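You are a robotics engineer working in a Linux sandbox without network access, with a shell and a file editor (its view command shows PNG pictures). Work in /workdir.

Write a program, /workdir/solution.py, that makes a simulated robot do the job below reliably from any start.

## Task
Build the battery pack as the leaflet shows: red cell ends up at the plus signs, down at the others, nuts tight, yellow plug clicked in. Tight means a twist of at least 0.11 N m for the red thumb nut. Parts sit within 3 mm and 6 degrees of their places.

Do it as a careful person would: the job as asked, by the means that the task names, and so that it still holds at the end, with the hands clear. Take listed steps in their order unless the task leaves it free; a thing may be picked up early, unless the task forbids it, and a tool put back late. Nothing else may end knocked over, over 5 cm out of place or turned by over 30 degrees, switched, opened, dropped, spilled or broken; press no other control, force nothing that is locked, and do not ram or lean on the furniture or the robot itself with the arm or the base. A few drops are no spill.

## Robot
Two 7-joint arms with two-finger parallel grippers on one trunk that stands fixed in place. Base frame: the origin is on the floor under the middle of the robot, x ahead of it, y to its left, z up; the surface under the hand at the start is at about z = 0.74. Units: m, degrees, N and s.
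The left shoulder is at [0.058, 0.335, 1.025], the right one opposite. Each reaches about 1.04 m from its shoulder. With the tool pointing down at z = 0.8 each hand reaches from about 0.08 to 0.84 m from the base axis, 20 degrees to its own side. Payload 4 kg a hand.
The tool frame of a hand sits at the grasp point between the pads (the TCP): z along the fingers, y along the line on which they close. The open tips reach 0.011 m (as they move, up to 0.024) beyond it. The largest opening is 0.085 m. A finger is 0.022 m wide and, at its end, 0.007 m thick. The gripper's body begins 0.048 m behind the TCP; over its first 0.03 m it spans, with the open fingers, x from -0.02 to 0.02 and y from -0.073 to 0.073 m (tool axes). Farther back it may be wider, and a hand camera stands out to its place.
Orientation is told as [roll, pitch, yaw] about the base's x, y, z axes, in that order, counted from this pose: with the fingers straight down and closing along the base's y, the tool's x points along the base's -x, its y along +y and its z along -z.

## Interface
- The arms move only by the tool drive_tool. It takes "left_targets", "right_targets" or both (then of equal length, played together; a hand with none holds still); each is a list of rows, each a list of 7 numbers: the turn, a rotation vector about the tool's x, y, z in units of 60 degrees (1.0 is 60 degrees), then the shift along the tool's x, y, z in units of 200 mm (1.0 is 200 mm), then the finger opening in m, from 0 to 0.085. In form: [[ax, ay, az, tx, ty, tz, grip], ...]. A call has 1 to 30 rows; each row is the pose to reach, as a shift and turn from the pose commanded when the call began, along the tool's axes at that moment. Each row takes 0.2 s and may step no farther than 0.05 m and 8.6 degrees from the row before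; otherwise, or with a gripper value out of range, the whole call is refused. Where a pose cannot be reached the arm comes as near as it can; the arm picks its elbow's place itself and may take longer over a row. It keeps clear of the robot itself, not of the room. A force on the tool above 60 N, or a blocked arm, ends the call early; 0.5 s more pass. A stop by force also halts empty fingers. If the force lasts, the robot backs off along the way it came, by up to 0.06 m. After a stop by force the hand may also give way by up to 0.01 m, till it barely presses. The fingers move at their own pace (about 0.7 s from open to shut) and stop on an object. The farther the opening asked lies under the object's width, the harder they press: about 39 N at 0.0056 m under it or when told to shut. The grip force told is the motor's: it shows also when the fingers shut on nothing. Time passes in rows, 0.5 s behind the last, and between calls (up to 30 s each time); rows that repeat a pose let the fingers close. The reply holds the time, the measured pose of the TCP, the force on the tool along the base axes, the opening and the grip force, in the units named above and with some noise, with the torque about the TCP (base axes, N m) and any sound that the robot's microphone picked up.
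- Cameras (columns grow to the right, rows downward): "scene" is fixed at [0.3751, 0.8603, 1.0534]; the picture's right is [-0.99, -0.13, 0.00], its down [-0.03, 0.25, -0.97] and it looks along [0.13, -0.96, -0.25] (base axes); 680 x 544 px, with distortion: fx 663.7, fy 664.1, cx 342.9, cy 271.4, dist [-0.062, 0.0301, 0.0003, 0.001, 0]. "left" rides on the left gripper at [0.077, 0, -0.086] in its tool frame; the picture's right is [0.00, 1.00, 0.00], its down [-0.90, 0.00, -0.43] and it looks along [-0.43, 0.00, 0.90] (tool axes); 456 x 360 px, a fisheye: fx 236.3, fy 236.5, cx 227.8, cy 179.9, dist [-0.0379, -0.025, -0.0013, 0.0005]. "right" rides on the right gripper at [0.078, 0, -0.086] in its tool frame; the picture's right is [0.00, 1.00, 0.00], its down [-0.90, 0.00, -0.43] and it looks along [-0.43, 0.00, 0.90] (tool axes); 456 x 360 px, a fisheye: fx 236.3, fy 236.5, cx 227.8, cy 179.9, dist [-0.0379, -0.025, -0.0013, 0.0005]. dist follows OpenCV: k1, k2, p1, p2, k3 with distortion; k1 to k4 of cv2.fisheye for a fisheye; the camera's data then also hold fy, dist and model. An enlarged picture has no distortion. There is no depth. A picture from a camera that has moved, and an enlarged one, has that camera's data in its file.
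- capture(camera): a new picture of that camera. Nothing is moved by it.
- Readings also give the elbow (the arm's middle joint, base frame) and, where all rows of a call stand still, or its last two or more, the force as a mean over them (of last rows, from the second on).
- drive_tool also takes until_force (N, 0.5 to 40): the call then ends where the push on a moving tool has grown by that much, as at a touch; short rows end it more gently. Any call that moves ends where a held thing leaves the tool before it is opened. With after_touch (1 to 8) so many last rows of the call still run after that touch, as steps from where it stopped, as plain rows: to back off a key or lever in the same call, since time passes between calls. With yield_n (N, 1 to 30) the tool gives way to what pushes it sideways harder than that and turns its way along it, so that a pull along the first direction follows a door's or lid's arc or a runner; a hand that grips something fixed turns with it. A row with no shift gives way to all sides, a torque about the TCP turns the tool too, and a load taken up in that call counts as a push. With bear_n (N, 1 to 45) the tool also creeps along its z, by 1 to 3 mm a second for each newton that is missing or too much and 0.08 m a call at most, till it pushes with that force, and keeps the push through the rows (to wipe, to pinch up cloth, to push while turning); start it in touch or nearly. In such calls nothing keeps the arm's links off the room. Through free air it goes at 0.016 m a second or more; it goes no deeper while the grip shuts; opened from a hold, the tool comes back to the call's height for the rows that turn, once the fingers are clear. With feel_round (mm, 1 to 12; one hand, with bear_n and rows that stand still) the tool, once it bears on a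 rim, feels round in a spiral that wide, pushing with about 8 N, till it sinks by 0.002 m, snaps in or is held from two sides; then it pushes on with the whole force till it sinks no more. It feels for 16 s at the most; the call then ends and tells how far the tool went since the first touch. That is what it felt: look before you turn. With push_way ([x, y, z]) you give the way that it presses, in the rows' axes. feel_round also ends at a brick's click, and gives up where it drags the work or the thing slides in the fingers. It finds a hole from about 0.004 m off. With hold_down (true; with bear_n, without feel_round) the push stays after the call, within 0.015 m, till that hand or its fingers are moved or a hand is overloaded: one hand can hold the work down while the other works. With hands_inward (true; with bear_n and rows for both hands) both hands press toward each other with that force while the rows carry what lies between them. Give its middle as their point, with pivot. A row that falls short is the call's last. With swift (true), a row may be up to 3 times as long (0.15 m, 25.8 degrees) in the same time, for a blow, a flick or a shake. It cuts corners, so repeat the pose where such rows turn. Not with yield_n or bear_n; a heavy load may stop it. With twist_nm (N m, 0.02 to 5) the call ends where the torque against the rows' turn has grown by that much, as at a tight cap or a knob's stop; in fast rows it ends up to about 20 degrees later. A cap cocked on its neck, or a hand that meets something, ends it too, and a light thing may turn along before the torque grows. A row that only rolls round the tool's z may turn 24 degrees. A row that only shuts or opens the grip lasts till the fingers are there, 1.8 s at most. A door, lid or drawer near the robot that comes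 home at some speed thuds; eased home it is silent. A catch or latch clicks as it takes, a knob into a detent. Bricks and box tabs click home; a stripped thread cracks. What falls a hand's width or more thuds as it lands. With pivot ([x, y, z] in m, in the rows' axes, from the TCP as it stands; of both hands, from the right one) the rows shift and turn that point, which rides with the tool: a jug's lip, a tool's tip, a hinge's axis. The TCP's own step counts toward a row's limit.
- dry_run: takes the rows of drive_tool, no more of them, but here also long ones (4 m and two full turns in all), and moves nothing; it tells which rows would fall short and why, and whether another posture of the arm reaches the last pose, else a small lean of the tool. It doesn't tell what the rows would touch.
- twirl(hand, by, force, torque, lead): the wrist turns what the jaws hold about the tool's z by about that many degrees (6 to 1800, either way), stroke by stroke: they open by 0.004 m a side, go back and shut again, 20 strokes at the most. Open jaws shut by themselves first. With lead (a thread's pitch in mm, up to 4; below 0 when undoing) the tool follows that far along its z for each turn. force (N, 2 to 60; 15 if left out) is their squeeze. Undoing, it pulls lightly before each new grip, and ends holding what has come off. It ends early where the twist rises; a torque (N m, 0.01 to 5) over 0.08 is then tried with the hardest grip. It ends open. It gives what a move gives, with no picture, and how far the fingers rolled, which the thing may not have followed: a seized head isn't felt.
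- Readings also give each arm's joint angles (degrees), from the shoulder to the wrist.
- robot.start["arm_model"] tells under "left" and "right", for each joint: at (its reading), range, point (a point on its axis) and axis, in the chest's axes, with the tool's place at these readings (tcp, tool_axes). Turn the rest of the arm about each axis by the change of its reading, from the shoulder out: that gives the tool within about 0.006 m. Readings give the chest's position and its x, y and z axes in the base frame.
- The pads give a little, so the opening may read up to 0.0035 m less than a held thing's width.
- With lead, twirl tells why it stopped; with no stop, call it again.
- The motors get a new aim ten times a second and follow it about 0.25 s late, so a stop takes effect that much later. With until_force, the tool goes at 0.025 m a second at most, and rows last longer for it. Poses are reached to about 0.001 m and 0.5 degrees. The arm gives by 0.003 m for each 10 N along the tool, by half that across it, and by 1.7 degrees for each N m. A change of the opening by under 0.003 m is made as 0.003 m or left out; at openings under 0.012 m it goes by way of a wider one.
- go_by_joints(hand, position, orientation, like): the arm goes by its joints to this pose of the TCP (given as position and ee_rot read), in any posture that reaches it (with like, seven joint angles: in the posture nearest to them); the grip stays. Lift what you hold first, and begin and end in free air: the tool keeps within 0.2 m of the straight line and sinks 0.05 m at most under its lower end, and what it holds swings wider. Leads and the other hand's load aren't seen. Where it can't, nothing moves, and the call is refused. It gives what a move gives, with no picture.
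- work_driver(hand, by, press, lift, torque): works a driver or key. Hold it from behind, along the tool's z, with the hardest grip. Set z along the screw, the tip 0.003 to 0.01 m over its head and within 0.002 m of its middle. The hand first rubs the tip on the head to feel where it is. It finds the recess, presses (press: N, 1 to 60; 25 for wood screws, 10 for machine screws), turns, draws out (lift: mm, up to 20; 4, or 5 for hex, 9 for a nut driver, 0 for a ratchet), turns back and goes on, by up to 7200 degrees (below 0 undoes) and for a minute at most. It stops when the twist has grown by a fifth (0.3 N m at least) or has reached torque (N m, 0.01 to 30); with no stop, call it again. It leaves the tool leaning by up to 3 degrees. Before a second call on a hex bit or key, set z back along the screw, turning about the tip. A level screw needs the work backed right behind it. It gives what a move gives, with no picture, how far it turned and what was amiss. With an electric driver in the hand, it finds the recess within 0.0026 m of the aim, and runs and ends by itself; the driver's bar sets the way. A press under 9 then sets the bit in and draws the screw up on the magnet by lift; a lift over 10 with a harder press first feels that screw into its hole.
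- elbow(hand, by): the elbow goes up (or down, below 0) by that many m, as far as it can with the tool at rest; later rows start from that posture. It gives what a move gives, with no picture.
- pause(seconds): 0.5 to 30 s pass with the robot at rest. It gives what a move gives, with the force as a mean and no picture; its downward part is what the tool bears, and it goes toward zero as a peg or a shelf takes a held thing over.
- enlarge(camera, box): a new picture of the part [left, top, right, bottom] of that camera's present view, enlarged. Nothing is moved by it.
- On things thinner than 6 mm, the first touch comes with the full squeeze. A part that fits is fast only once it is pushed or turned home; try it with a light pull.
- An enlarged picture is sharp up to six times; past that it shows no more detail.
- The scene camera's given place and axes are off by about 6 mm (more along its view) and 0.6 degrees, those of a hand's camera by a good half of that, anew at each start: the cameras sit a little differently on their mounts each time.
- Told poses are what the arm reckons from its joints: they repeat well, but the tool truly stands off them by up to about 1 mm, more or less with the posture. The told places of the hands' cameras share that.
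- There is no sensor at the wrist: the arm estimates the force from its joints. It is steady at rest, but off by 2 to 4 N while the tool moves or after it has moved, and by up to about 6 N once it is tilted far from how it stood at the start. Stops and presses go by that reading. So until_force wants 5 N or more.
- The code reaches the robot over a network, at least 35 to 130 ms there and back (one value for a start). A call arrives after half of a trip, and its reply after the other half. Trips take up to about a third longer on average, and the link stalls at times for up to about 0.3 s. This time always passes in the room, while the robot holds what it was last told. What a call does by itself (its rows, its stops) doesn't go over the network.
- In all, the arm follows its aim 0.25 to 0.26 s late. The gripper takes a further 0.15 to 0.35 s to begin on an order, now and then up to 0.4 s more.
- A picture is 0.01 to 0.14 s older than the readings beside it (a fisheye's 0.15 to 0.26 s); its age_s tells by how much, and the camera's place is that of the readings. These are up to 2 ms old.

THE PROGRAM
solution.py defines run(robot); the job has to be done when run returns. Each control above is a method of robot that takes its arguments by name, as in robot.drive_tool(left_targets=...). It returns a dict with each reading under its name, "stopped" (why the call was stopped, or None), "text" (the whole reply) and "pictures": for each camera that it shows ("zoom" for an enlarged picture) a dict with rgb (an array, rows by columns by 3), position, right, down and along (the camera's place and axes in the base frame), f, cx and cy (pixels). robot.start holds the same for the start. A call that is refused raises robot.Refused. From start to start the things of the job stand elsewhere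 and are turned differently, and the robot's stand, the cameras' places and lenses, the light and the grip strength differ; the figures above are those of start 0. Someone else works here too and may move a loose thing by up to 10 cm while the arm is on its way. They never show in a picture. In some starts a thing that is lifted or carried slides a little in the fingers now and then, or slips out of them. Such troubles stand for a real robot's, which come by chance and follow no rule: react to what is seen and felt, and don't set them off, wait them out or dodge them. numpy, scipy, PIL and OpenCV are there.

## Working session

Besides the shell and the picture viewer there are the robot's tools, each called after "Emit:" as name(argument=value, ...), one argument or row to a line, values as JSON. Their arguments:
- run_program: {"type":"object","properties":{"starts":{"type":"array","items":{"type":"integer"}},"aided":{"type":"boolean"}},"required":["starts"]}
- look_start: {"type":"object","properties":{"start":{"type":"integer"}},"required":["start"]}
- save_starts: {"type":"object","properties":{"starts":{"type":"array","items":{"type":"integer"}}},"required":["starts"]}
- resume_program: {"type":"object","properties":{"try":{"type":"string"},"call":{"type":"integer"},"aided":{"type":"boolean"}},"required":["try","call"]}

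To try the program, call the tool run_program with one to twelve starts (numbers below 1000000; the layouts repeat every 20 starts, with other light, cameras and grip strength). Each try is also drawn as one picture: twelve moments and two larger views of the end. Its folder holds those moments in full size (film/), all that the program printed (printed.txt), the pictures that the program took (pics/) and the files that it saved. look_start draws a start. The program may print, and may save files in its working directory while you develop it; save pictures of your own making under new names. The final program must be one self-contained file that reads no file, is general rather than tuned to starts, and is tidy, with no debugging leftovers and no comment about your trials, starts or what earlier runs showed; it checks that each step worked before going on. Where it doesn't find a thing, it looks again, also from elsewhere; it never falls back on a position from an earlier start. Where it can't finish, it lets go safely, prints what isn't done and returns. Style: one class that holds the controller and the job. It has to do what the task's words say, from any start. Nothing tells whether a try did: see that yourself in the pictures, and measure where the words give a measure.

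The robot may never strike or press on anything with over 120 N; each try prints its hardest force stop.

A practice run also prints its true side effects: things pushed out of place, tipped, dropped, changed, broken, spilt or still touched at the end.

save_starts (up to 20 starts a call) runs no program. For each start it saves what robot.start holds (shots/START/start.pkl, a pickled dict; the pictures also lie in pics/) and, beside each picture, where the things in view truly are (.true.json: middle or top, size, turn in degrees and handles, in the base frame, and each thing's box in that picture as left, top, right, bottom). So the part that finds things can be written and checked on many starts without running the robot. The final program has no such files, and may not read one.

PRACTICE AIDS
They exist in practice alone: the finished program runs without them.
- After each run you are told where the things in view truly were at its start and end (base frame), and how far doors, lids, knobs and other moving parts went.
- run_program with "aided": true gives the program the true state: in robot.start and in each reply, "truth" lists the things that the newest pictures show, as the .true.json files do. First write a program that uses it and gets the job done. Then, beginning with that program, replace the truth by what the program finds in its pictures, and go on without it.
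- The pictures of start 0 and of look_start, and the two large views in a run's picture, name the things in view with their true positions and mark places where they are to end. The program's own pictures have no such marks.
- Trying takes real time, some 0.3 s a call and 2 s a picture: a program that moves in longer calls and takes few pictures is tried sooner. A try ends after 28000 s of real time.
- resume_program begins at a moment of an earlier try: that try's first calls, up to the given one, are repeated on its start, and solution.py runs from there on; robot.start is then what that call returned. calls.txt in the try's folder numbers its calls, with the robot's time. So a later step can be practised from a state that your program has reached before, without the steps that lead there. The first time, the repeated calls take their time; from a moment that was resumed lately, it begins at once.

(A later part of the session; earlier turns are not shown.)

```bash
cd /workdir && cat dev/p1_geo.py
```

```text
"""Builds the six-cell battery pack that the leaflet shows.

Both hand cameras are calibrated on the holder's contacts. Parts are found by colour in a plan
view of the bench, measured by fitting their outlines to enlarged pictures, and measured again in
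the hand just before they are set. Cells and plug lie flat: the left hand picks them up and passes
them to the right hand, which takes them by the end that is to be on top.

Poses are 4 x 4 matrices in metres. Shapes are given in millimetres. A part's x runs along it, its
y is the way it is gripped and its z points up while it lies on the bench. The holder's x runs
towards the socket and its y towards the leaflet, with the origin on the bench under the middle of
the row of pockets.
"""
from functools import lru_cache
from itertools import chain, product
from types import SimpleNamespace

import cv2
import numpy as np
from scipy.optimize import least_squares
from scipy.spatial.transform import Rotation

MM = 0.001
X, Y, Z = np.eye(3)


def turn(degrees):
    return Rotation.from_rotvec(np.array(degrees, float), degrees=True).as_matrix()


def rotation_of(axes):
    return Rotation.from_matrix(axes).as_rotvec(degrees=True)


def pose(position=(0, 0, 0), axes=None):
    result = np.eye(4)
    result[:3, 3] = position
    if axes is not None:
        result[:3, :3] = axes
    return result


def placed(x=0, y=0, z=0, yaw=0):
    return pose(MM * np.array([x, y, z]), turn(yaw * Z))


def raised(frame, millimetres):
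    return placed(z=millimetres) @ frame


def inverse(frame):
    return pose(-frame[:3, :3].T @ frame[:3, 3], frame[:3, :3].T)


def apply(frame, points):
    return np.asarray(points, float) @ frame[:3, :3].T + frame[:3, 3]


def heading(frame):
    return np.degrees(np.arctan2(frame[1, 0], frame[0, 0]))


def gap(first, second):
    """Distance in millimetres and angle in degrees between two poses."""
    change = inverse(first) @ second
    return np.linalg.norm(change[:3, 3]) / MM, np.linalg.norm(rotation_of(change[:3, :3]))


def between(first, second, share):
    change = inverse(first) @ second
    return first @ pose(share * change[:3, 3], turn(share * rotation_of(change[:3, :3])))


def ring(x, z, radius, count=72):
    angle = np.linspace(0, 2 * np.pi, count, endpoint=False)
    return MM * np.c_[x + radius * np.cos(angle), radius * np.sin(angle), np.full(count, z)]


def hoops(*sections):
    """Circles round the x axis, each given as (x, radius)."""
    return np.vstack([ring(0, x, radius)[:, ::-1] for x, radius in sections])


def slab(start, end, half_width, heights, corner):
    """Rectangles with rounded corners, one at each height."""
    centres = product((start + corner, end - corner), (corner - half_width, half_width - corner), heights)
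    return np.vstack([ring(x, z, corner, 24) + y * MM * Y for x, y, z in centres])


def rounded(points, radius):
    """Small balls round the points."""
    directions = np.array([way for way in product((-2, -1, 0, 1, 2), repeat=3) if 2 in np.abs(way)])
    return (points[:, None] + radius * MM * directions / np.linalg.norm(directions, axis=1)[:, None]).reshape(-1, 3)


def block(xs, ys, zs, spacing=1000):
    """A grid of points that fills a box."""
    ticks = [np.linspace(a, b, 1 + int(np.ceil(abs(b - a) / spacing))) for a, b in (xs, ys, zs)]
    return MM * np.array(list(product(*ticks)))


# The robot.
SIDES = {"left": 1, "right": -1}
OTHER = {"left": "right", "right": "left"}
DOWN = np.diag([-1.0, 1.0, -1.0])
SHOULDER = np.array([0.058, 0.335, 1.025])
UPPER_ARM, FOREARM, WRIST = 0.421, 0.314, 0.309
EASY_REACH, FULL_REACH, LEAST_REACH = 0.705, 0.73, 0.27
WIDEST, PLAY = 85, 10
PARKING = np.array([0.38, 0.43, 1.0])
FINGER_ROW, IMAGE_RADIUS = 222, 212

# The holder and the leaflet.
BENCH_HEIGHT = 0.74
POCKETS = 26 * (np.arange(6) - 2.5)
CONTACT_HEIGHT, RIM_HEIGHT = 10, 22
STUDS, STUD_TOP, THREAD_PITCH = (-92, 92), 82.5, 0.8
FRAME_SEAT, LINK_SEAT, COVER_SEAT, THREAD_START, NUT_SEAT = 44, 53, 58, 76.8, 72
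SOCKET, SOCKET_TOP = 116, 22
# Parts are carried along a lane in front of the holder, at the lowest of these levels that is free.
LANE, LEVELS = -80, (38, 65, 95, 128)
LOOSE_THINGS = block((-360, 360), (-160, -30), (28, 28), 10)
HOLDER_SCORE = 1.0
HOLDER_POINTS = np.vstack([block((-146, 162), (-38, 38), (6, 6), 5), block((-104, 128), (-21, 21), (12, 12), 5),
                           block((-80, 123), (-16, 16), (RIM_HEIGHT, RIM_HEIGHT), 5)]
                          + [block((x - 2.5, x + 2.5), (-2.5, 2.5), (20, STUD_TOP), 6) for x in STUDS])
# The leaflet's usual distance from the holder, the middles of its drawings, and the space to keep out of.
LEAFLET_DISTANCE = 135
LEAFLET_DRAWINGS = np.array([(-104, 31, 61), (95, 22, 44)])
LEAFLET_POINTS = np.vstack([block((-222, 222), (-12, -12), (0, 275), 12)]
                           + [block((x, x), (0, 240), (0, 275), 14) for x in (-222, 222)])
LEAFLET_POINTS[:, 1] += 0.505 * LEAFLET_POINTS[:, 2]
# A part that leans less than this many degrees counts as the right way up.
SLIGHT_TILT = 22
TIGHTENING_TORQUE = 0.18
ATTEMPTS = 6

# Hue and its tolerance in degrees.
HUES = {"red": (2, 11), "orange": (20, 7), "copper": (24, 14), "wood": (31, 5), "yellow": (43, 7),
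        "green": (125, 45), "blue": (222, 30)}
BENCH_BRIGHTNESS = 110
# The shares of an outline that have to fit at least, that are usual, and that leave no doubt.
FAIR_FIT, GOOD_FIT, SURE_FIT = 0.5, 0.68, 0.8
# Shifts and turns from a guess at which a fit is begun.
NUDGES = ((0, 0, 0), (0, 0, 4), (0, 0, -4), (0, 4, 0), (0, -4, 0), (5, 0, 0), (-5, 0, 0))

# A shape is a list of convex pieces: (points, what its edge looks like, the way it faces if it is flat).
STUD_SHAPE = [(np.vstack([ring(x, 70.5, 2.5), ring(x, 81, 2.5), ring(x, STUD_TOP, 1.4)]), "bright", None)
              for x in STUDS]
SOCKET_SHAPE = [(slab(SOCKET - 6.85, SOCKET + 6.85, 10.85, (10, SOCKET_TOP), 0.1), "yellow", None)]


def part_kind(**facts):
    """What is known of a kind of part.

    side is the hand that looks for it first. colour, area (square mm), seen_at (height) and middle
    (along x) tell how it shows in a plan view, and doubts which turns that leaves open. lies_at is
    the height of its origin, give or take rise. lane is where it is carried.

    stroke is how far it is lowered after it first meets the pack, lead_in the part of that in which
    it can catch on a rim, pushes the forces tried where it sticks, and thread how far it is then
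    screwed down. shows is what can still be seen of its shape once it is in its seat.

    rolls are the turns about x that leave it the same, and stances the other ways in which it can
    come to rest. face is a patch that looks plain only while it is the right way up. pinches give
    the middle, closing line and width of the places by which it can be taken however it lies.
    """
    return SimpleNamespace(**{"middle": 0, "doubts": (0,), "lies_at": 0, "rise": 1, "lead_in": 3.5, "pushes": (15, 22),
                              "lane": LANE, "thread": 0, "shows": facts["shape"], "rolls": (0,), "face": None, **facts})


CELL_ENDS = [(hoops((21.7, 4.95)), "bare", X), (hoops((-21.1, 9.45)), "bare", -X)]
LINK_TOP = [(slab(-23.55, 23.55, 10.55, (6, 7), 10.5), "copper", None),
            (slab(-14, 14, 5.7, (7, 14.9), 0.8), "copper", None)]
PLUG_TOP = [(rounded(block((1.6, 18.4), (-8.4, 8.4), (-4.4, 4.4)), 1.6), "yellow", None),
            (rounded(ring(20.65, 0, 4.85, 24), 1.55), "red", None)]
NUT_HOLE = (ring(0, 13, 2.7), "dark", Z)
STUD_HOLES = [(ring(x, 14, 2.9), "any", Z) for x in STUDS]
BAR = {"side": "right", "seen_at": 12, "lane": -105, "lead_in": 16, "extent": ((-101, 101), (-18, 18), (0, 14)),
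       "pinches": [((x, 0, 9), Y, 36) for x in (0, -30, 30, -60, 60)]}
PARTS = {
    "cell": part_kind(
        side="left", colour="green", area=(330, 1400), seen_at=19, middle=-5, doubts=(0, 180), lies_at=17, rise=4,
        stroke=12, extent=((-22, 22), (-11.5, 11.5), (-11.5, 11.5)), shows=CELL_ENDS,
        shape=[(hoops((-21, 10.55), (-20.35, 11.2), (11, 11.2)), "green", None),
               (hoops((11, 11.2), (20.35, 11.2), (21, 10.55)), "red", None)] + CELL_ENDS,
        rolls=range(0, 360, 15), stances=(90 * Y, -90 * Y, 40 * Y, -40 * Y),
        pinches=[((0, 0, 0), turn(roll * X) @ Y, 22.8) for roll in range(0, 180, 30)] + [((0, 0, 0), X, 43)]),
    "frame": part_kind(
        **BAR, stroke=STUD_TOP - FRAME_SEAT, stances=(30 * X,),
        shape=STUD_HOLES + [(ring(x, 14, 12), "any", Z) for x in POCKETS] + [(slab(-101, 101, 18, [14], 4), "any", Z)]),
    "link": part_kind(
        side="right", colour="orange", area=(400, 1600), seen_at=8, stroke=6,
        extent=((-23.5, 23.5), (-10.5, 10.5), (0, 15)), shows=LINK_TOP,
        shape=LINK_TOP + [(np.vstack([ring(x, 0, 8.5), ring(x, 1.7, 10.5), ring(x, 7, 10.5)]), "copper", None)
                          for x in (-13, 13)],
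        stances=(118 * X, 90 * X), face=block((-12, 12), (-3.5, 3.5), (15, 15), 0.7),
        pinches=[((0, 0, 5), X, 47), ((0, 0, 5), Y, 21)]),
    "cover": part_kind(
        **BAR, colour="blue", area=(3500, 13000), stroke=STUD_TOP - COVER_SEAT, stances=(30 * X, 180 * X),
        shape=[(slab(-101, 101, 18, (11, 14), 4), "blue", None), (slab(-55, 55, 10, [14], 0.1), "bare", Z)]
        + STUD_HOLES),
    "nut": part_kind(
        side="left", colour="red", area=(100, 520), seen_at=8, stroke=STUD_TOP - THREAD_START, pushes=(10, 12),
        thread=THREAD_START - NUT_SEAT, extent=((-8, 8), (-8, 8), (0, 13)),
        shows=[NUT_HOLE, (ring(0, 13, 8.06), "any", Z)],
        shape=[(np.vstack([ring(0, 3, 8), ring(0, 13, 8)]), "red", None), NUT_HOLE,
               (np.vstack([ring(0, 0, 5.2), ring(0, 3, 5.2)]), "red", None)],
        stances=(90 * X,), face=np.vstack([ring(0, 13, radius) for radius in (3.8, 4.4, 5, 5.6, 6.2)]),
        pinches=[((0, 0, 8), turn(yaw * Z) @ Y, 16) for yaw in range(0, 180, 30)] + [((0, 0, 6.5), Z, 13)]),
    "plug": part_kind(
        side="left", colour="yellow", area=(280, 1200), seen_at=6, middle=5, doubts=range(0, 360, 45), lies_at=6,
        rise=2, stroke=12, pushes=(25, 35, 45, 45), extent=((-12, 27), (-10, 10), (-6, 6)), shows=PLUG_TOP,
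        shape=PLUG_TOP + [(np.vstack([block((-11.2, 0), (-8, 8), (-4, 4)),
                                      block((-12, -12), (-7.2, 7.2), (-3.2, 3.2))]), "yellow", None)],
        rolls=(0, 180), stances=(90 * X, -90 * Y),
        pinches=[((10, 0, 0), Y, 20), ((10, 0, 0), Z, 12), ((7.5, 0, 0), X, 39)]),
}
CLUTTER_HEIGHTS = {"green": 24, "red": 13, "orange": 14, "blue": 14, "yellow": 12, "wood": 10}


def grip_from_above(width, height, floor, slides=(0,), yaws=(0, 180), leans=(0, 8, 16, 24, 32)):
    """The part's width, the heights of the pads' middle and of the lowest fingertip, and the choice
    of places along the part, of turns about the upright and of leans about the closing line."""
    return SimpleNamespace(width=width, height=height, floor=floor, slides=slides, yaws=yaws,
                           leans=sorted({side * lean for lean in leans for side in (-1, 1)}))


# The first grip of each part serves for assembly, the others only for moving it to a better spot.
BAR_GRIPS = [grip_from_above(36, 9, 4, (0, -25, 25)), grip_from_above(36, 11, 7, (0, -25, 25, -50, 50, -75, 75))]
GRIPS = {
    "cell": [grip_from_above(22.8, 0, -5.5, (-14.5,), (0,), (0, 8, 16))],
    "frame": BAR_GRIPS,
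    "link": [grip_from_above(11.5, 11, 7.5, (0, -5, 5)), grip_from_above(28, 11, 7.5, yaws=(90, 270))],
    "cover": BAR_GRIPS,
    "nut": [grip_from_above(16, 8, 3.5, yaws=range(0, 360, 30), leans=(0,)),
            grip_from_above(16, 10, 7, yaws=range(0, 360, 30))],
    "plug": [grip_from_above(16, 0, -4, (-13,), (0,), (0, 8, 16)), grip_from_above(20, 3, 1, (10, 16, 22))],
}
# How the right hand takes the parts that the left hand passes to it, as if they stood upright.
UPRIGHT = pose(axes=turn(-90 * Y))
TAKING_GRIPS = {"cell": grip_from_above(22.8, 12, 3.5, yaws=(0,), leans=(0, 5, 10, 15, 20, 25)),
                "plug": grip_from_above(20, 13, 5, (0, -2), (0,), (0, 5, 10, 15))}
REVERSED = placed(yaw=180)

# Where each hand looks for loose parts, in the holder's frame.
SURVEY_SPOTS = {"left": ((-290, -30), (-60, -10), (-450, 40)), "right": ((270, 20), (40, -10), (430, 60))}
# Twist, place along and across the holder, camera height and lean of the views that calibrate a camera.
CALIBRATION_VIEWS = ((90, 0, 0, 300, 0), (90, -45, 0, 195, 0), (90, 45, 0, 195, 0), (90, 0, 0, 205, 20),
                     (180, 40, 0, 205, 0), (180, -40, 0, 205, 0), (180, 0, 0, 205, 20),
                     (270, 0, -35, 205, 0), (270, 0, 35, 205, 0))

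# The plan view of the bench: its millimetres per pixel and its points in the holder's frame.
PLAN_STEP = 1.5
PLAN = MM * np.stack(np.meshgrid(np.arange(-620, 620, PLAN_STEP), np.arange(-300, 360, PLAN_STEP), 0), -1)[:, :, 0]


def fingertip(opening):
    """How many millimetres the fingertips reach beyond the TCP."""
    return 24 - 13 * (max(opening - 15, 0) / 70) ** 2.1


def hand_boxes(opening):
    """Boxes in the tool's frame that hold the fingers, the gripper, the wrist and, last, the camera."""
    half, tip = opening / 2, fingertip(opening)
    sided = [(11, half, half + 8, tip - 13, tip), (12, half, half + 16, tip - 40, tip - 13),
             (20, 5, half + 33, -78, tip - 40)]
    boxes = [((-x, x), span, (top, bottom)) for x, a, b, top, bottom in sided for span in ((-b, -a), (a, b))]
    return boxes + [((-20, 20), (-45, 45), (-78, -48)), ((-44, 44), (-44, 44), (-310, -78)),
                    ((55, 100), (-20, 20), (-110, -66))]


@lru_cache
def hand_corners(opening):
    return np.vstack([block(*box) for box in hand_boxes(opening)])


def distances(points, frame, extent):
    """Distances in millimetres from points to a box; negative inside it."""
    low, high = np.array(extent).T
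    local = apply(inverse(frame), points) / MM
    beyond = np.maximum(low - local, local - high)
    return np.linalg.norm(np.maximum(beyond, 0), axis=1) + np.minimum(beyond.max(1), 0)


def clearance(points, tool, opening):
    """Millimetres between the hand and the nearest of the points, as far as they are close."""
    near = points[distances(points, tool, ((-44, 100), (-90, 90), (-310, 24))) < 10]
    return min(distances(near, tool, box).min(initial=10) for box in hand_boxes(opening))


def beside(points, kind, part):
    """Level distances in millimetres from points to the ground that a part covers."""
    level = pose(part[:3, 3], turn(heading(part) * Z))
    corners = apply(inverse(level) @ part, block(*PARTS[kind].extent)) / MM
    return distances(points, level, np.c_[corners.min(0) - 999 * Z, corners.max(0) + 999 * Z])


def lowest(kind, part):
    spec = PARTS[kind]
    solid = block(*spec.extent) if spec.extent == BAR["extent"] else np.vstack([piece[0] for piece in spec.shape])
    return apply(part, solid)[:, 2].min()


def tilt(kind, part):
    """By how many degrees a part is off the right way up."""
< truncated lines 306-335 >
...s, (1, -1)):
        centre, across = apply(part, MM * np.array(middle)), side * part[:3, :3] @ way
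        height, twist = (centre[2] - lowest(kind, part)) / MM, np.degrees(np.arctan2(-across[0], across[1]))
        depths = {min(height - 1.5, depth) for depth in (9, 6, 3.5)} if abs(across[2]) < 0.35 else ()
        for depth, lean in product(depths, (0, 25, -25, 40, 55)):
            axes, inset = tool_axes(twist, lean), depth / (abs(np.sin(np.radians(lean))) + np.cos(np.radians(lean)))
            pad = MM * np.array([np.sign(lean) * (inset - 11), 0, fingertip(width) - inset])
            yield inverse(part) @ pose(centre - axes @ pad, axes), width, 0.4 * abs(lean) + 4 * (10 - depth)


def righted(kind, grasp, width):
    """The cost and the pose over the bench of a part that is put down as upright as a grasp allows.

    The closing line runs along y. A part that can't come upright yet is laid on its side.
    """
    options = []
    for lean in range(-32, 57, 4):
        part = pose(axes=tool_axes(0, lean) @ grasp[:3, :3].T)
        part = raised(part, -lowest(kind, part) / MM)
        fall = max(-apply(part @ grasp, hand_corners(width))[:, 2].min() / MM, 0)
        angle = tilt(kind, part)
        rests_at = 90 * round(angle / 90)
        options.append((rests_at + 2 * abs(angle - rests_at) + 3 * fall, raised(part, fall)))
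    return min(options, key=lambda option: option[0])


def twist_and_swing(tool, near):
    """A tool's turn about the upright, wound to within half a turn of near, and its level turn after that."""
    across = np.cross(-Z, tool[:3, 2])
    size = np.linalg.norm(across) + 1e-12
    swing = across / size * np.degrees(np.arctan2(size, -tool[2, 2]))
    twist = heading(turn(-swing) @ tool[:3, :3] @ DOWN)
    return near + (twist - near + 180) % 360 - 180, swing


def line(start, end, step, winding=0, turn_step=8):
    """Tool poses from start to end, a row apart. The twist changes by as near to winding as it can."""
    twist, swing = twist_and_swing(start, 0)
    end_twist, end_swing = twist_and_swing(end, twist + winding)
    angle = abs(end_twist - twist) + np.linalg.norm(end_swing - swing)
    shares = np.linspace(0, 1, 1 + int(np.ceil(max(gap(start, end)[0] / step, angle / turn_step, 0.1))))[1:]
    return [pose(start[:3, 3] + share * (end - start)[:3, 3],
                 turn(swing + share * (end_swing - swing)) @ tool_axes(twist + share * (end_twist - twist)))
            for share in shares]


def turned_about(frame, point, degrees):
    axes = turn(degrees)
    return pose(point - axes @ point, axes) @ frame


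def arm_vector(hand, tool):
    """From the shoulder to the wrist."""
    return tool[:3, 3] - WRIST * tool[:3, 2] - SHOULDER * [1, SIDES[hand], 1]


def stretch(hand, tool):
    return np.linalg.norm(arm_vector(hand, tool))


def wrist_bend(hand, tool):
    """The least angle between forearm and tool that any place of the elbow allows."""
    arm, reach = arm_vector(hand, tool), stretch(hand, tool)
    elbow = np.clip((FOREARM ** 2 + reach ** 2 - UPPER_ARM ** 2) / (2 * FOREARM * reach), -1, 1)
    return np.degrees(np.arccos(arm @ tool[:3, 2] / reach) - np.arccos(elbow))


def middle_twist(hand, tool):
    """The twist at which the last joint is in the middle of its range."""
    arm = arm_vector(hand, tool)
    return np.degrees(np.arctan2(arm[1], arm[0])) + 165 * SIDES[hand]


def within_reach(hand, tool, reach=EASY_REACH, about=None):
    """The tool pose, leaned outwards about a point as far as the arm needs to reach it."""
    about = tool[:3, 3] if about is None else about
    axis = np.cross(arm_vector(hand, tool), Z)
    for lean in np.arange(0, 50, 0.5):
        leaned = turned_about(tool, about, lean * axis / np.linalg.norm(axis))
        if stretch(hand, leaned) <= reach:
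            break
    return leaned


def told_pose(picture):
    return pose(picture["position"], np.array([picture[axis] for axis in ("right", "down", "along")]).T)


def project(view, points):
    local = apply(inverse(view["pose"]), points)
    radius = np.hypot(local[..., 0], local[..., 1]) + 1e-12
    if view.get("model") == "fisheye":
        angle = np.minimum(np.arctan2(radius, local[..., 2]), 1.4)
        scale = angle * np.polyval([*view["dist"][::-1], 1], angle ** 2) / radius
    else:
        scale = 1 / np.maximum(local[..., 2], 1e-3)
    return local[..., :2] * scale[..., None] * [view["f"], view.get("fy", view["f"])] + [view["cx"], view["cy"]]


def sample(image, pixels):
    pixels = pixels.astype(np.float32)
    return cv2.remap(image, pixels[..., 0], pixels[..., 1], cv2.INTER_LINEAR, borderMode=cv2.BORDER_REPLICATE)


def likeness(rgb, colour):
    """How much each pixel has the colour, from 0 to 1."""
    hsv = cv2.cvtColor(rgb.astype(np.float32), cv2.COLOR_RGB2HSV)
    hue, tolerance = HUES[colour]
    off = np.abs((hsv[..., 0] - hue + 180) % 360 - 180)
    saturation = hsv[..., 1] * hsv[..., 2] / (hsv[..., 2] + 10)
    return np.clip(2.5 - 2 * off / tolerance, 0, 1) * np.clip((saturation - 0.18) / 0.17, 0, 1)


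def finger_mask(view, hands):
    """Where a picture shows fingers or the shade right beside them. hands lists tool poses and openings."""
    mask = np.zeros(view["rgb"].shape[:2], np.uint8)
    for tool, opening in hands:
        for box in hand_boxes(opening - 1)[:4]:
            corners = apply(tool, block(*box))
            if apply(inverse(view["pose"]), corners)[:, 2].min() > 30 * MM:
                cv2.fillConvexPoly(mask, cv2.convexHull(np.round(project(view, corners)).astype(np.int32)), 255)
    return mask


def outline(view, shape, frame):
    """Points on the visible edges of a shape, with their outward directions in the picture, piece by piece."""
    eye = apply(inverse(frame), view["pose"][:3, 3])
    pieces = []
    for cloud, look, facing in shape:
        sight = eye - cloud.mean(0)
        if facing is None or facing @ sight > 0.25 * np.linalg.norm(sight):
            pixels = project(view, apply(frame, cloud)).astype(np.float32)
            order = cv2.convexHull(pixels, returnPoints=False)[:, 0]
            pieces.append(SimpleNamespace(corners=cloud[order], hull=pixels[order], look=look,
                                          solid=facing is None, distance=np.linalg.norm(sight),
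                                          extent=np.c_[cloud.min(0), cloud.max(0)] / MM))
    for piece in pieces:
        steps = np.roll(piece.hull, -1, 0) - piece.hull
        lengths = np.linalg.norm(steps, axis=1) + 1e-9
        ends = np.cumsum(lengths)
        along = np.linspace(0, ends[-1], int(np.clip(ends[-1] / 4, 24, 300)), endpoint=False)
        side = np.searchsorted(ends, along, side="right")
        share = (1 - (ends[side] - along) / lengths[side])[:, None]
        points = piece.corners[side] + share * (np.roll(piece.corners, -1, 0) - piece.corners)[side]
        spots = project(view, apply(frame, points))
        keep = np.all((spots > 4) & (spots < np.array(view["rgb"].shape[1::-1]) - 5), axis=1)
        keep &= sample(view["fingers"], spots[None])[0] == 0
        for other in pieces:
            if other is not piece and piece.solid and other.solid:
                keep &= distances(points, np.eye(4), other.extent) > -0.3
                if other.look == piece.look or other.distance < piece.distance:
                    keep &= [cv2.pointPolygonTest(other.hull, tuple(spot), True) < 1 for spot in spots.tolist()]
        if keep.any():
            yield points[keep], (steps[side, ::-1] * [1, -1] / lengths[side, None])[keep], piece.look


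def find_edges(view, pixels, normals, look, reach):
    """The edge of the given look within reach of each pixel along its normal, and whether there is one."""
    offsets = np.arange(-reach - 4, reach + 5)
    lines = pixels[:, None] + offsets[None, :, None] * normals[:, None]
    sideways = normals[:, None, ::-1] * [1, -1]
    profile = np.mean([sample(view["smooth"], lines + k * sideways) for k in (-1.5, 0, 1.5)], axis=0)
    if look == "bright":
        profile = np.minimum(profile, BENCH_BRIGHTNESS)
    slope = np.linalg.norm(np.gradient(profile, axis=1), axis=2)
    score = slope[:, 4:-4]
    score = np.sqrt(score) * (score >= slope[:, 3:-5]) * (score >= slope[:, 5:-3]) * (score > 1.2)
    if look in ("dark", "bright"):
        light = profile.sum(2)
        score *= (light[:, 2:-6] > light[:, 6:-2]) == (look == "bright")
    elif look != "any":
        if look == "bare":
            inside = 1 - sum(likeness(profile, colour) for colour in ("red", "green", "blue"))
        else:
            inside = likeness(profile, look)
        score *= np.clip(inside[:, 1:-7] - inside[:, 7:-1] - 0.3, 0, None)
    score *= np.exp(-0.5 * (offsets[4:-4] / reach) ** 2)
    rows, best = np.arange(len(pixels)), score.argmax(1) + 4
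    before, peak, after = slope[rows, best - 1], slope[rows, best], slope[rows, best + 1]
    fraction = np.clip(0.5 * (before - after) / np.minimum(before - 2 * peak + after, -1e-6), -0.5, 0.5)
    return pixels + (offsets[best] + fraction)[:, None] * normals, score.max(1) > 0


def fit(views, shape, start, slack, axes=np.eye(3), reaches=(24, 16, 8, 4, 3)):
    """The pose near start at which a shape fits the pictures, and the share of its outline that fits.

    slack gives the likely shifts (mm) and turns (degrees) from start, along and about the axes.
    """
    def moved(change):
        return pose(start[:3, 3] + axes @ change[:3] * MM, turn(axes @ change[3:]) @ start[:3, :3])

    def errors(change):
        frame = moved(change)
        return np.concatenate([np.zeros(0)] + [((project(view, apply(frame, points)) - edges) * normals).sum(1)
                                               for view, points, normals, edges in matches])

    change, stiffness = np.zeros(6), 1 / np.array(slack, float) ** 2
    for reach in reaches:
        matches, total, frame = [], 0, moved(change)
        for view in views:
            for points, normals, look in outline(view, shape, frame):
                edges, found = find_edges(view, project(view, apply(frame, points)), normals, look, reach)
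                matches.append((view, points[found], normals[found], edges[found]))
                total += len(points)
        error = errors(change)
        if len(error) < 10:
            return start, 0.0
        slopes = np.array([errors(change + 0.01 * unit) - error for unit in np.eye(6)]).T / 0.01
        for _ in range(4):
            weights = 300 / max(len(error), 40) / (1 + (error / max(0.7, reach / 4)) ** 2)
            change = change - np.linalg.solve(slopes.T * weights @ slopes + np.diag(stiffness),
                                              slopes.T * weights @ error + stiffness * change)
            error = errors(change)
    return moved(change), np.sum(np.abs(error) < 1.3) / total


def best_fit(views, shape, starts, slack, axes=np.eye(3), reaches=(24, 16, 8, 4, 3)):
    """The best of the fits from several starts. The search ends at one that leaves no doubt."""
    best = None, -1
    for start in starts:
        best = max(best, fit(views, shape, start, slack, axes, reaches), key=lambda result: result[1])
        if best[1] > SURE_FIT:
            break
    return best


def shows_face(views, kind, part):
    """Whether a part that seems upright by its outline has the plain top that it should have."""
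    face = PARTS[kind].face
    if face is None or tilt(kind, part) > 45:
        return True
    reds = [sample(view["smooth"], project(view, apply(part, face))[None])[0, :, 0] for view in views]
    return np.mean([np.percentile(red, 4) / np.median(red) for red in reds]) > 0.8


def blobs(mask):
    """The patches of a plan-view mask, each as its points in millimetres and its own mask."""
    count, labels, stats, _ = cv2.connectedComponentsWithStats(mask.astype(np.uint8))
    for label in range(1, count):
        if stats[label, cv2.CC_STAT_AREA] * PLAN_STEP ** 2 > 60:
            own = labels == label
            yield PLAN[own][:, :2] / MM, own


def grown(mask, millimetres):
    size = 2 * round(millimetres / PLAN_STEP) + 1
    return cv2.dilate(mask.astype(np.uint8), cv2.getStructuringElement(cv2.MORPH_ELLIPSE, (size, size))) > 0


def long_way(points):
    """The direction in degrees in which points spread most."""
    direction = np.linalg.eigh(np.cov(points.T))[1][:, 1]
    return np.degrees(np.arctan2(direction[1], direction[0]))


def best_match(layers, yaws, score):
    """Slides and turns a pattern over plan-view layers; gives its best place in the plan and its score.

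    score(mean) rates the pattern, where mean(layer, points) is a layer's mean at the pattern's points.
    """
    def mean(name, points):
        kernel = np.zeros((101, 101), np.float32)
        cells = np.round(apply(placed(yaw=yaw), points)[:, :2] / (2 * PLAN_STEP * MM)).astype(int) + 50
        np.add.at(kernel, (cells[:, 1], cells[:, 0]), 1 / len(cells))
        return cv2.filter2D(small[name], -1, kernel)

    small = {name: cv2.GaussianBlur(layer.astype(np.float32), (0, 0), 0.8)[::2, ::2] for name, layer in layers.items()}
    best = (None, -np.inf)
    for yaw in yaws:
        scores = score(mean)
        row, column = np.unravel_index(scores.argmax(), scores.shape)
        if scores[row, column] > best[1]:
            best = pose(PLAN[2 * row, 2 * column], turn(yaw * Z)), scores[row, column]
    return best


def match_holder(rgb, seen):
    """The holder in a plan view: a dark bar on a bright plate, with the yellow socket at its end."""
    def score(mean):
        contrast = mean("light", plate) - mean("light", bar)
        return (contrast + 2 * mean("yellow", socket) - 4 * mean("blue", bar)) * (mean("seen", bar) > 0.95)

    bar, socket = block((-100, 100), (-12, 12), (0, 0), 3), block((110, 126), (-10, 10), (0, 0), 3)
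    plate = np.vstack([block((-135, 135), (25 * side, 31 * side), (0, 0), 3) for side in (-1, 1)]
                      + [block((-135, -113), (-22, 22), (0, 0), 3)])
    layers = {"light": np.log(rgb.mean(2) + 8), "seen": seen, "yellow": likeness(rgb, "yellow"),
              "blue": likeness(rgb, "blue")}
    return best_match(layers, range(-20, 21, 2), score)


def match_frame(rgb, seen):
    """The frame in a plan view: a colourless bar that is darker than the bench on all four sides."""
    def score(mean):
        sides = [mean("light", block((-95, 95), (y, 1.2 * y), (0, 0), 3)) for y in (-27, 27)]
        ends = [mean("light", block((x, 1.06 * x), (-15, 15), (0, 0), 3)) for x in (-109, 109)]
        around = (np.minimum(*sides) + np.minimum(*ends)) / 2
        return np.minimum(around, np.minimum(*sides)) - mean("light", bar) - mean("coloured", bar)

    bar = block((-99, 99), (-16, 16), (0, 0), 3)
    coloured = np.max([likeness(rgb, colour) for colour in HUES], axis=0)
    light = np.log(np.clip(np.where(seen & (coloured < 0.5), rgb.mean(2), BENCH_BRIGHTNESS), 45, BENCH_BRIGHTNESS))
    return best_match({"light": light, "coloured": coloured}, range(0, 180, 4), score)
```

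```bash
cd /workdir && sed -n 300,340p dev/p1_geo.py
```

```text
    solid = block(*spec.extent) if spec.extent == BAR["extent"] else np.vstack([piece[0] for piece in spec.shape])
    return apply(part, solid)[:, 2].min()


def tilt(kind, part):
    """By how many degrees a part is off the right way up."""
    rolls = np.radians(PARTS[kind].rolls)
    return np.degrees(np.arccos(np.clip(np.max(part[2, 2] * np.cos(rolls) - part[2, 1] * np.sin(rolls)), -1, 1)))


def levelled(kind, part):
    """A part's pose with its best side up, and without the slight tilts that fingers straighten out."""
    if tilt(kind, part) > SLIGHT_TILT:
        return max((part @ pose(axes=turn(roll * X)) for roll in PARTS[kind].rolls), key=lambda part: part[2, 2])
    pitch = np.degrees(np.arcsin(-part[2, 0]))
    return pose(part[:3, 3], turn(heading(part) * Z) @ turn(pitch * (abs(pitch) > 7) * Y))


def tool_axes(twist, lean=0):
    """Tool axes from a lean about the closing line, which lifts the camera, and then a turn about the upright."""
    return turn(twist * Z) @ turn(lean * Y) @ DOWN


def grasps(grips, stance=np.eye(4)):
    """Tool poses in a part's frame, with widths and costs, for grips that are meant for it in a stance."""
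    for grip in grips:
        for slide, yaw, lean in product(grip.slides, grip.yaws, grip.leans):
            axes, cos, sin = tool_axes(yaw, lean), np.cos(np.radians(lean)), abs(np.sin(np.radians(lean)))
            back = fingertip(grip.width) + (grip.floor - grip.height + 11 * sin) / cos
            grasp = pose(MM * (slide * X + grip.height * Z - back * axes[:, 2]), axes)
            yield stance @ grasp, grip.width, 0.6 * abs(lean) + 0.1 * abs(slide)


def pinches(kind, part):
    """Like grasps, for a part however it lies. A leaning hand takes it with the corners of the pads."""
    for (middle, way, width), side in product(PARTS[kind].pinches, (1, -1)):
        centre, across = apply(part, MM * np.array(middle)), side * part[:3, :3] @ way
        height, twist = (centre[2] - lowest(kind, part)) / MM, np.degrees(np.arctan2(-across[0], across[1]))
        depths = {min(height - 1.5, depth) for depth in (9, 6, 3.5)} if abs(across[2]) < 0.35 else ()
        for depth, lean in product(depths, (0, 25, -25, 40, 55)):
            axes, inset = tool_axes(twist, lean), depth / (abs(np.sin(np.radians(lean))) + np.cos(np.radians(lean)))
```

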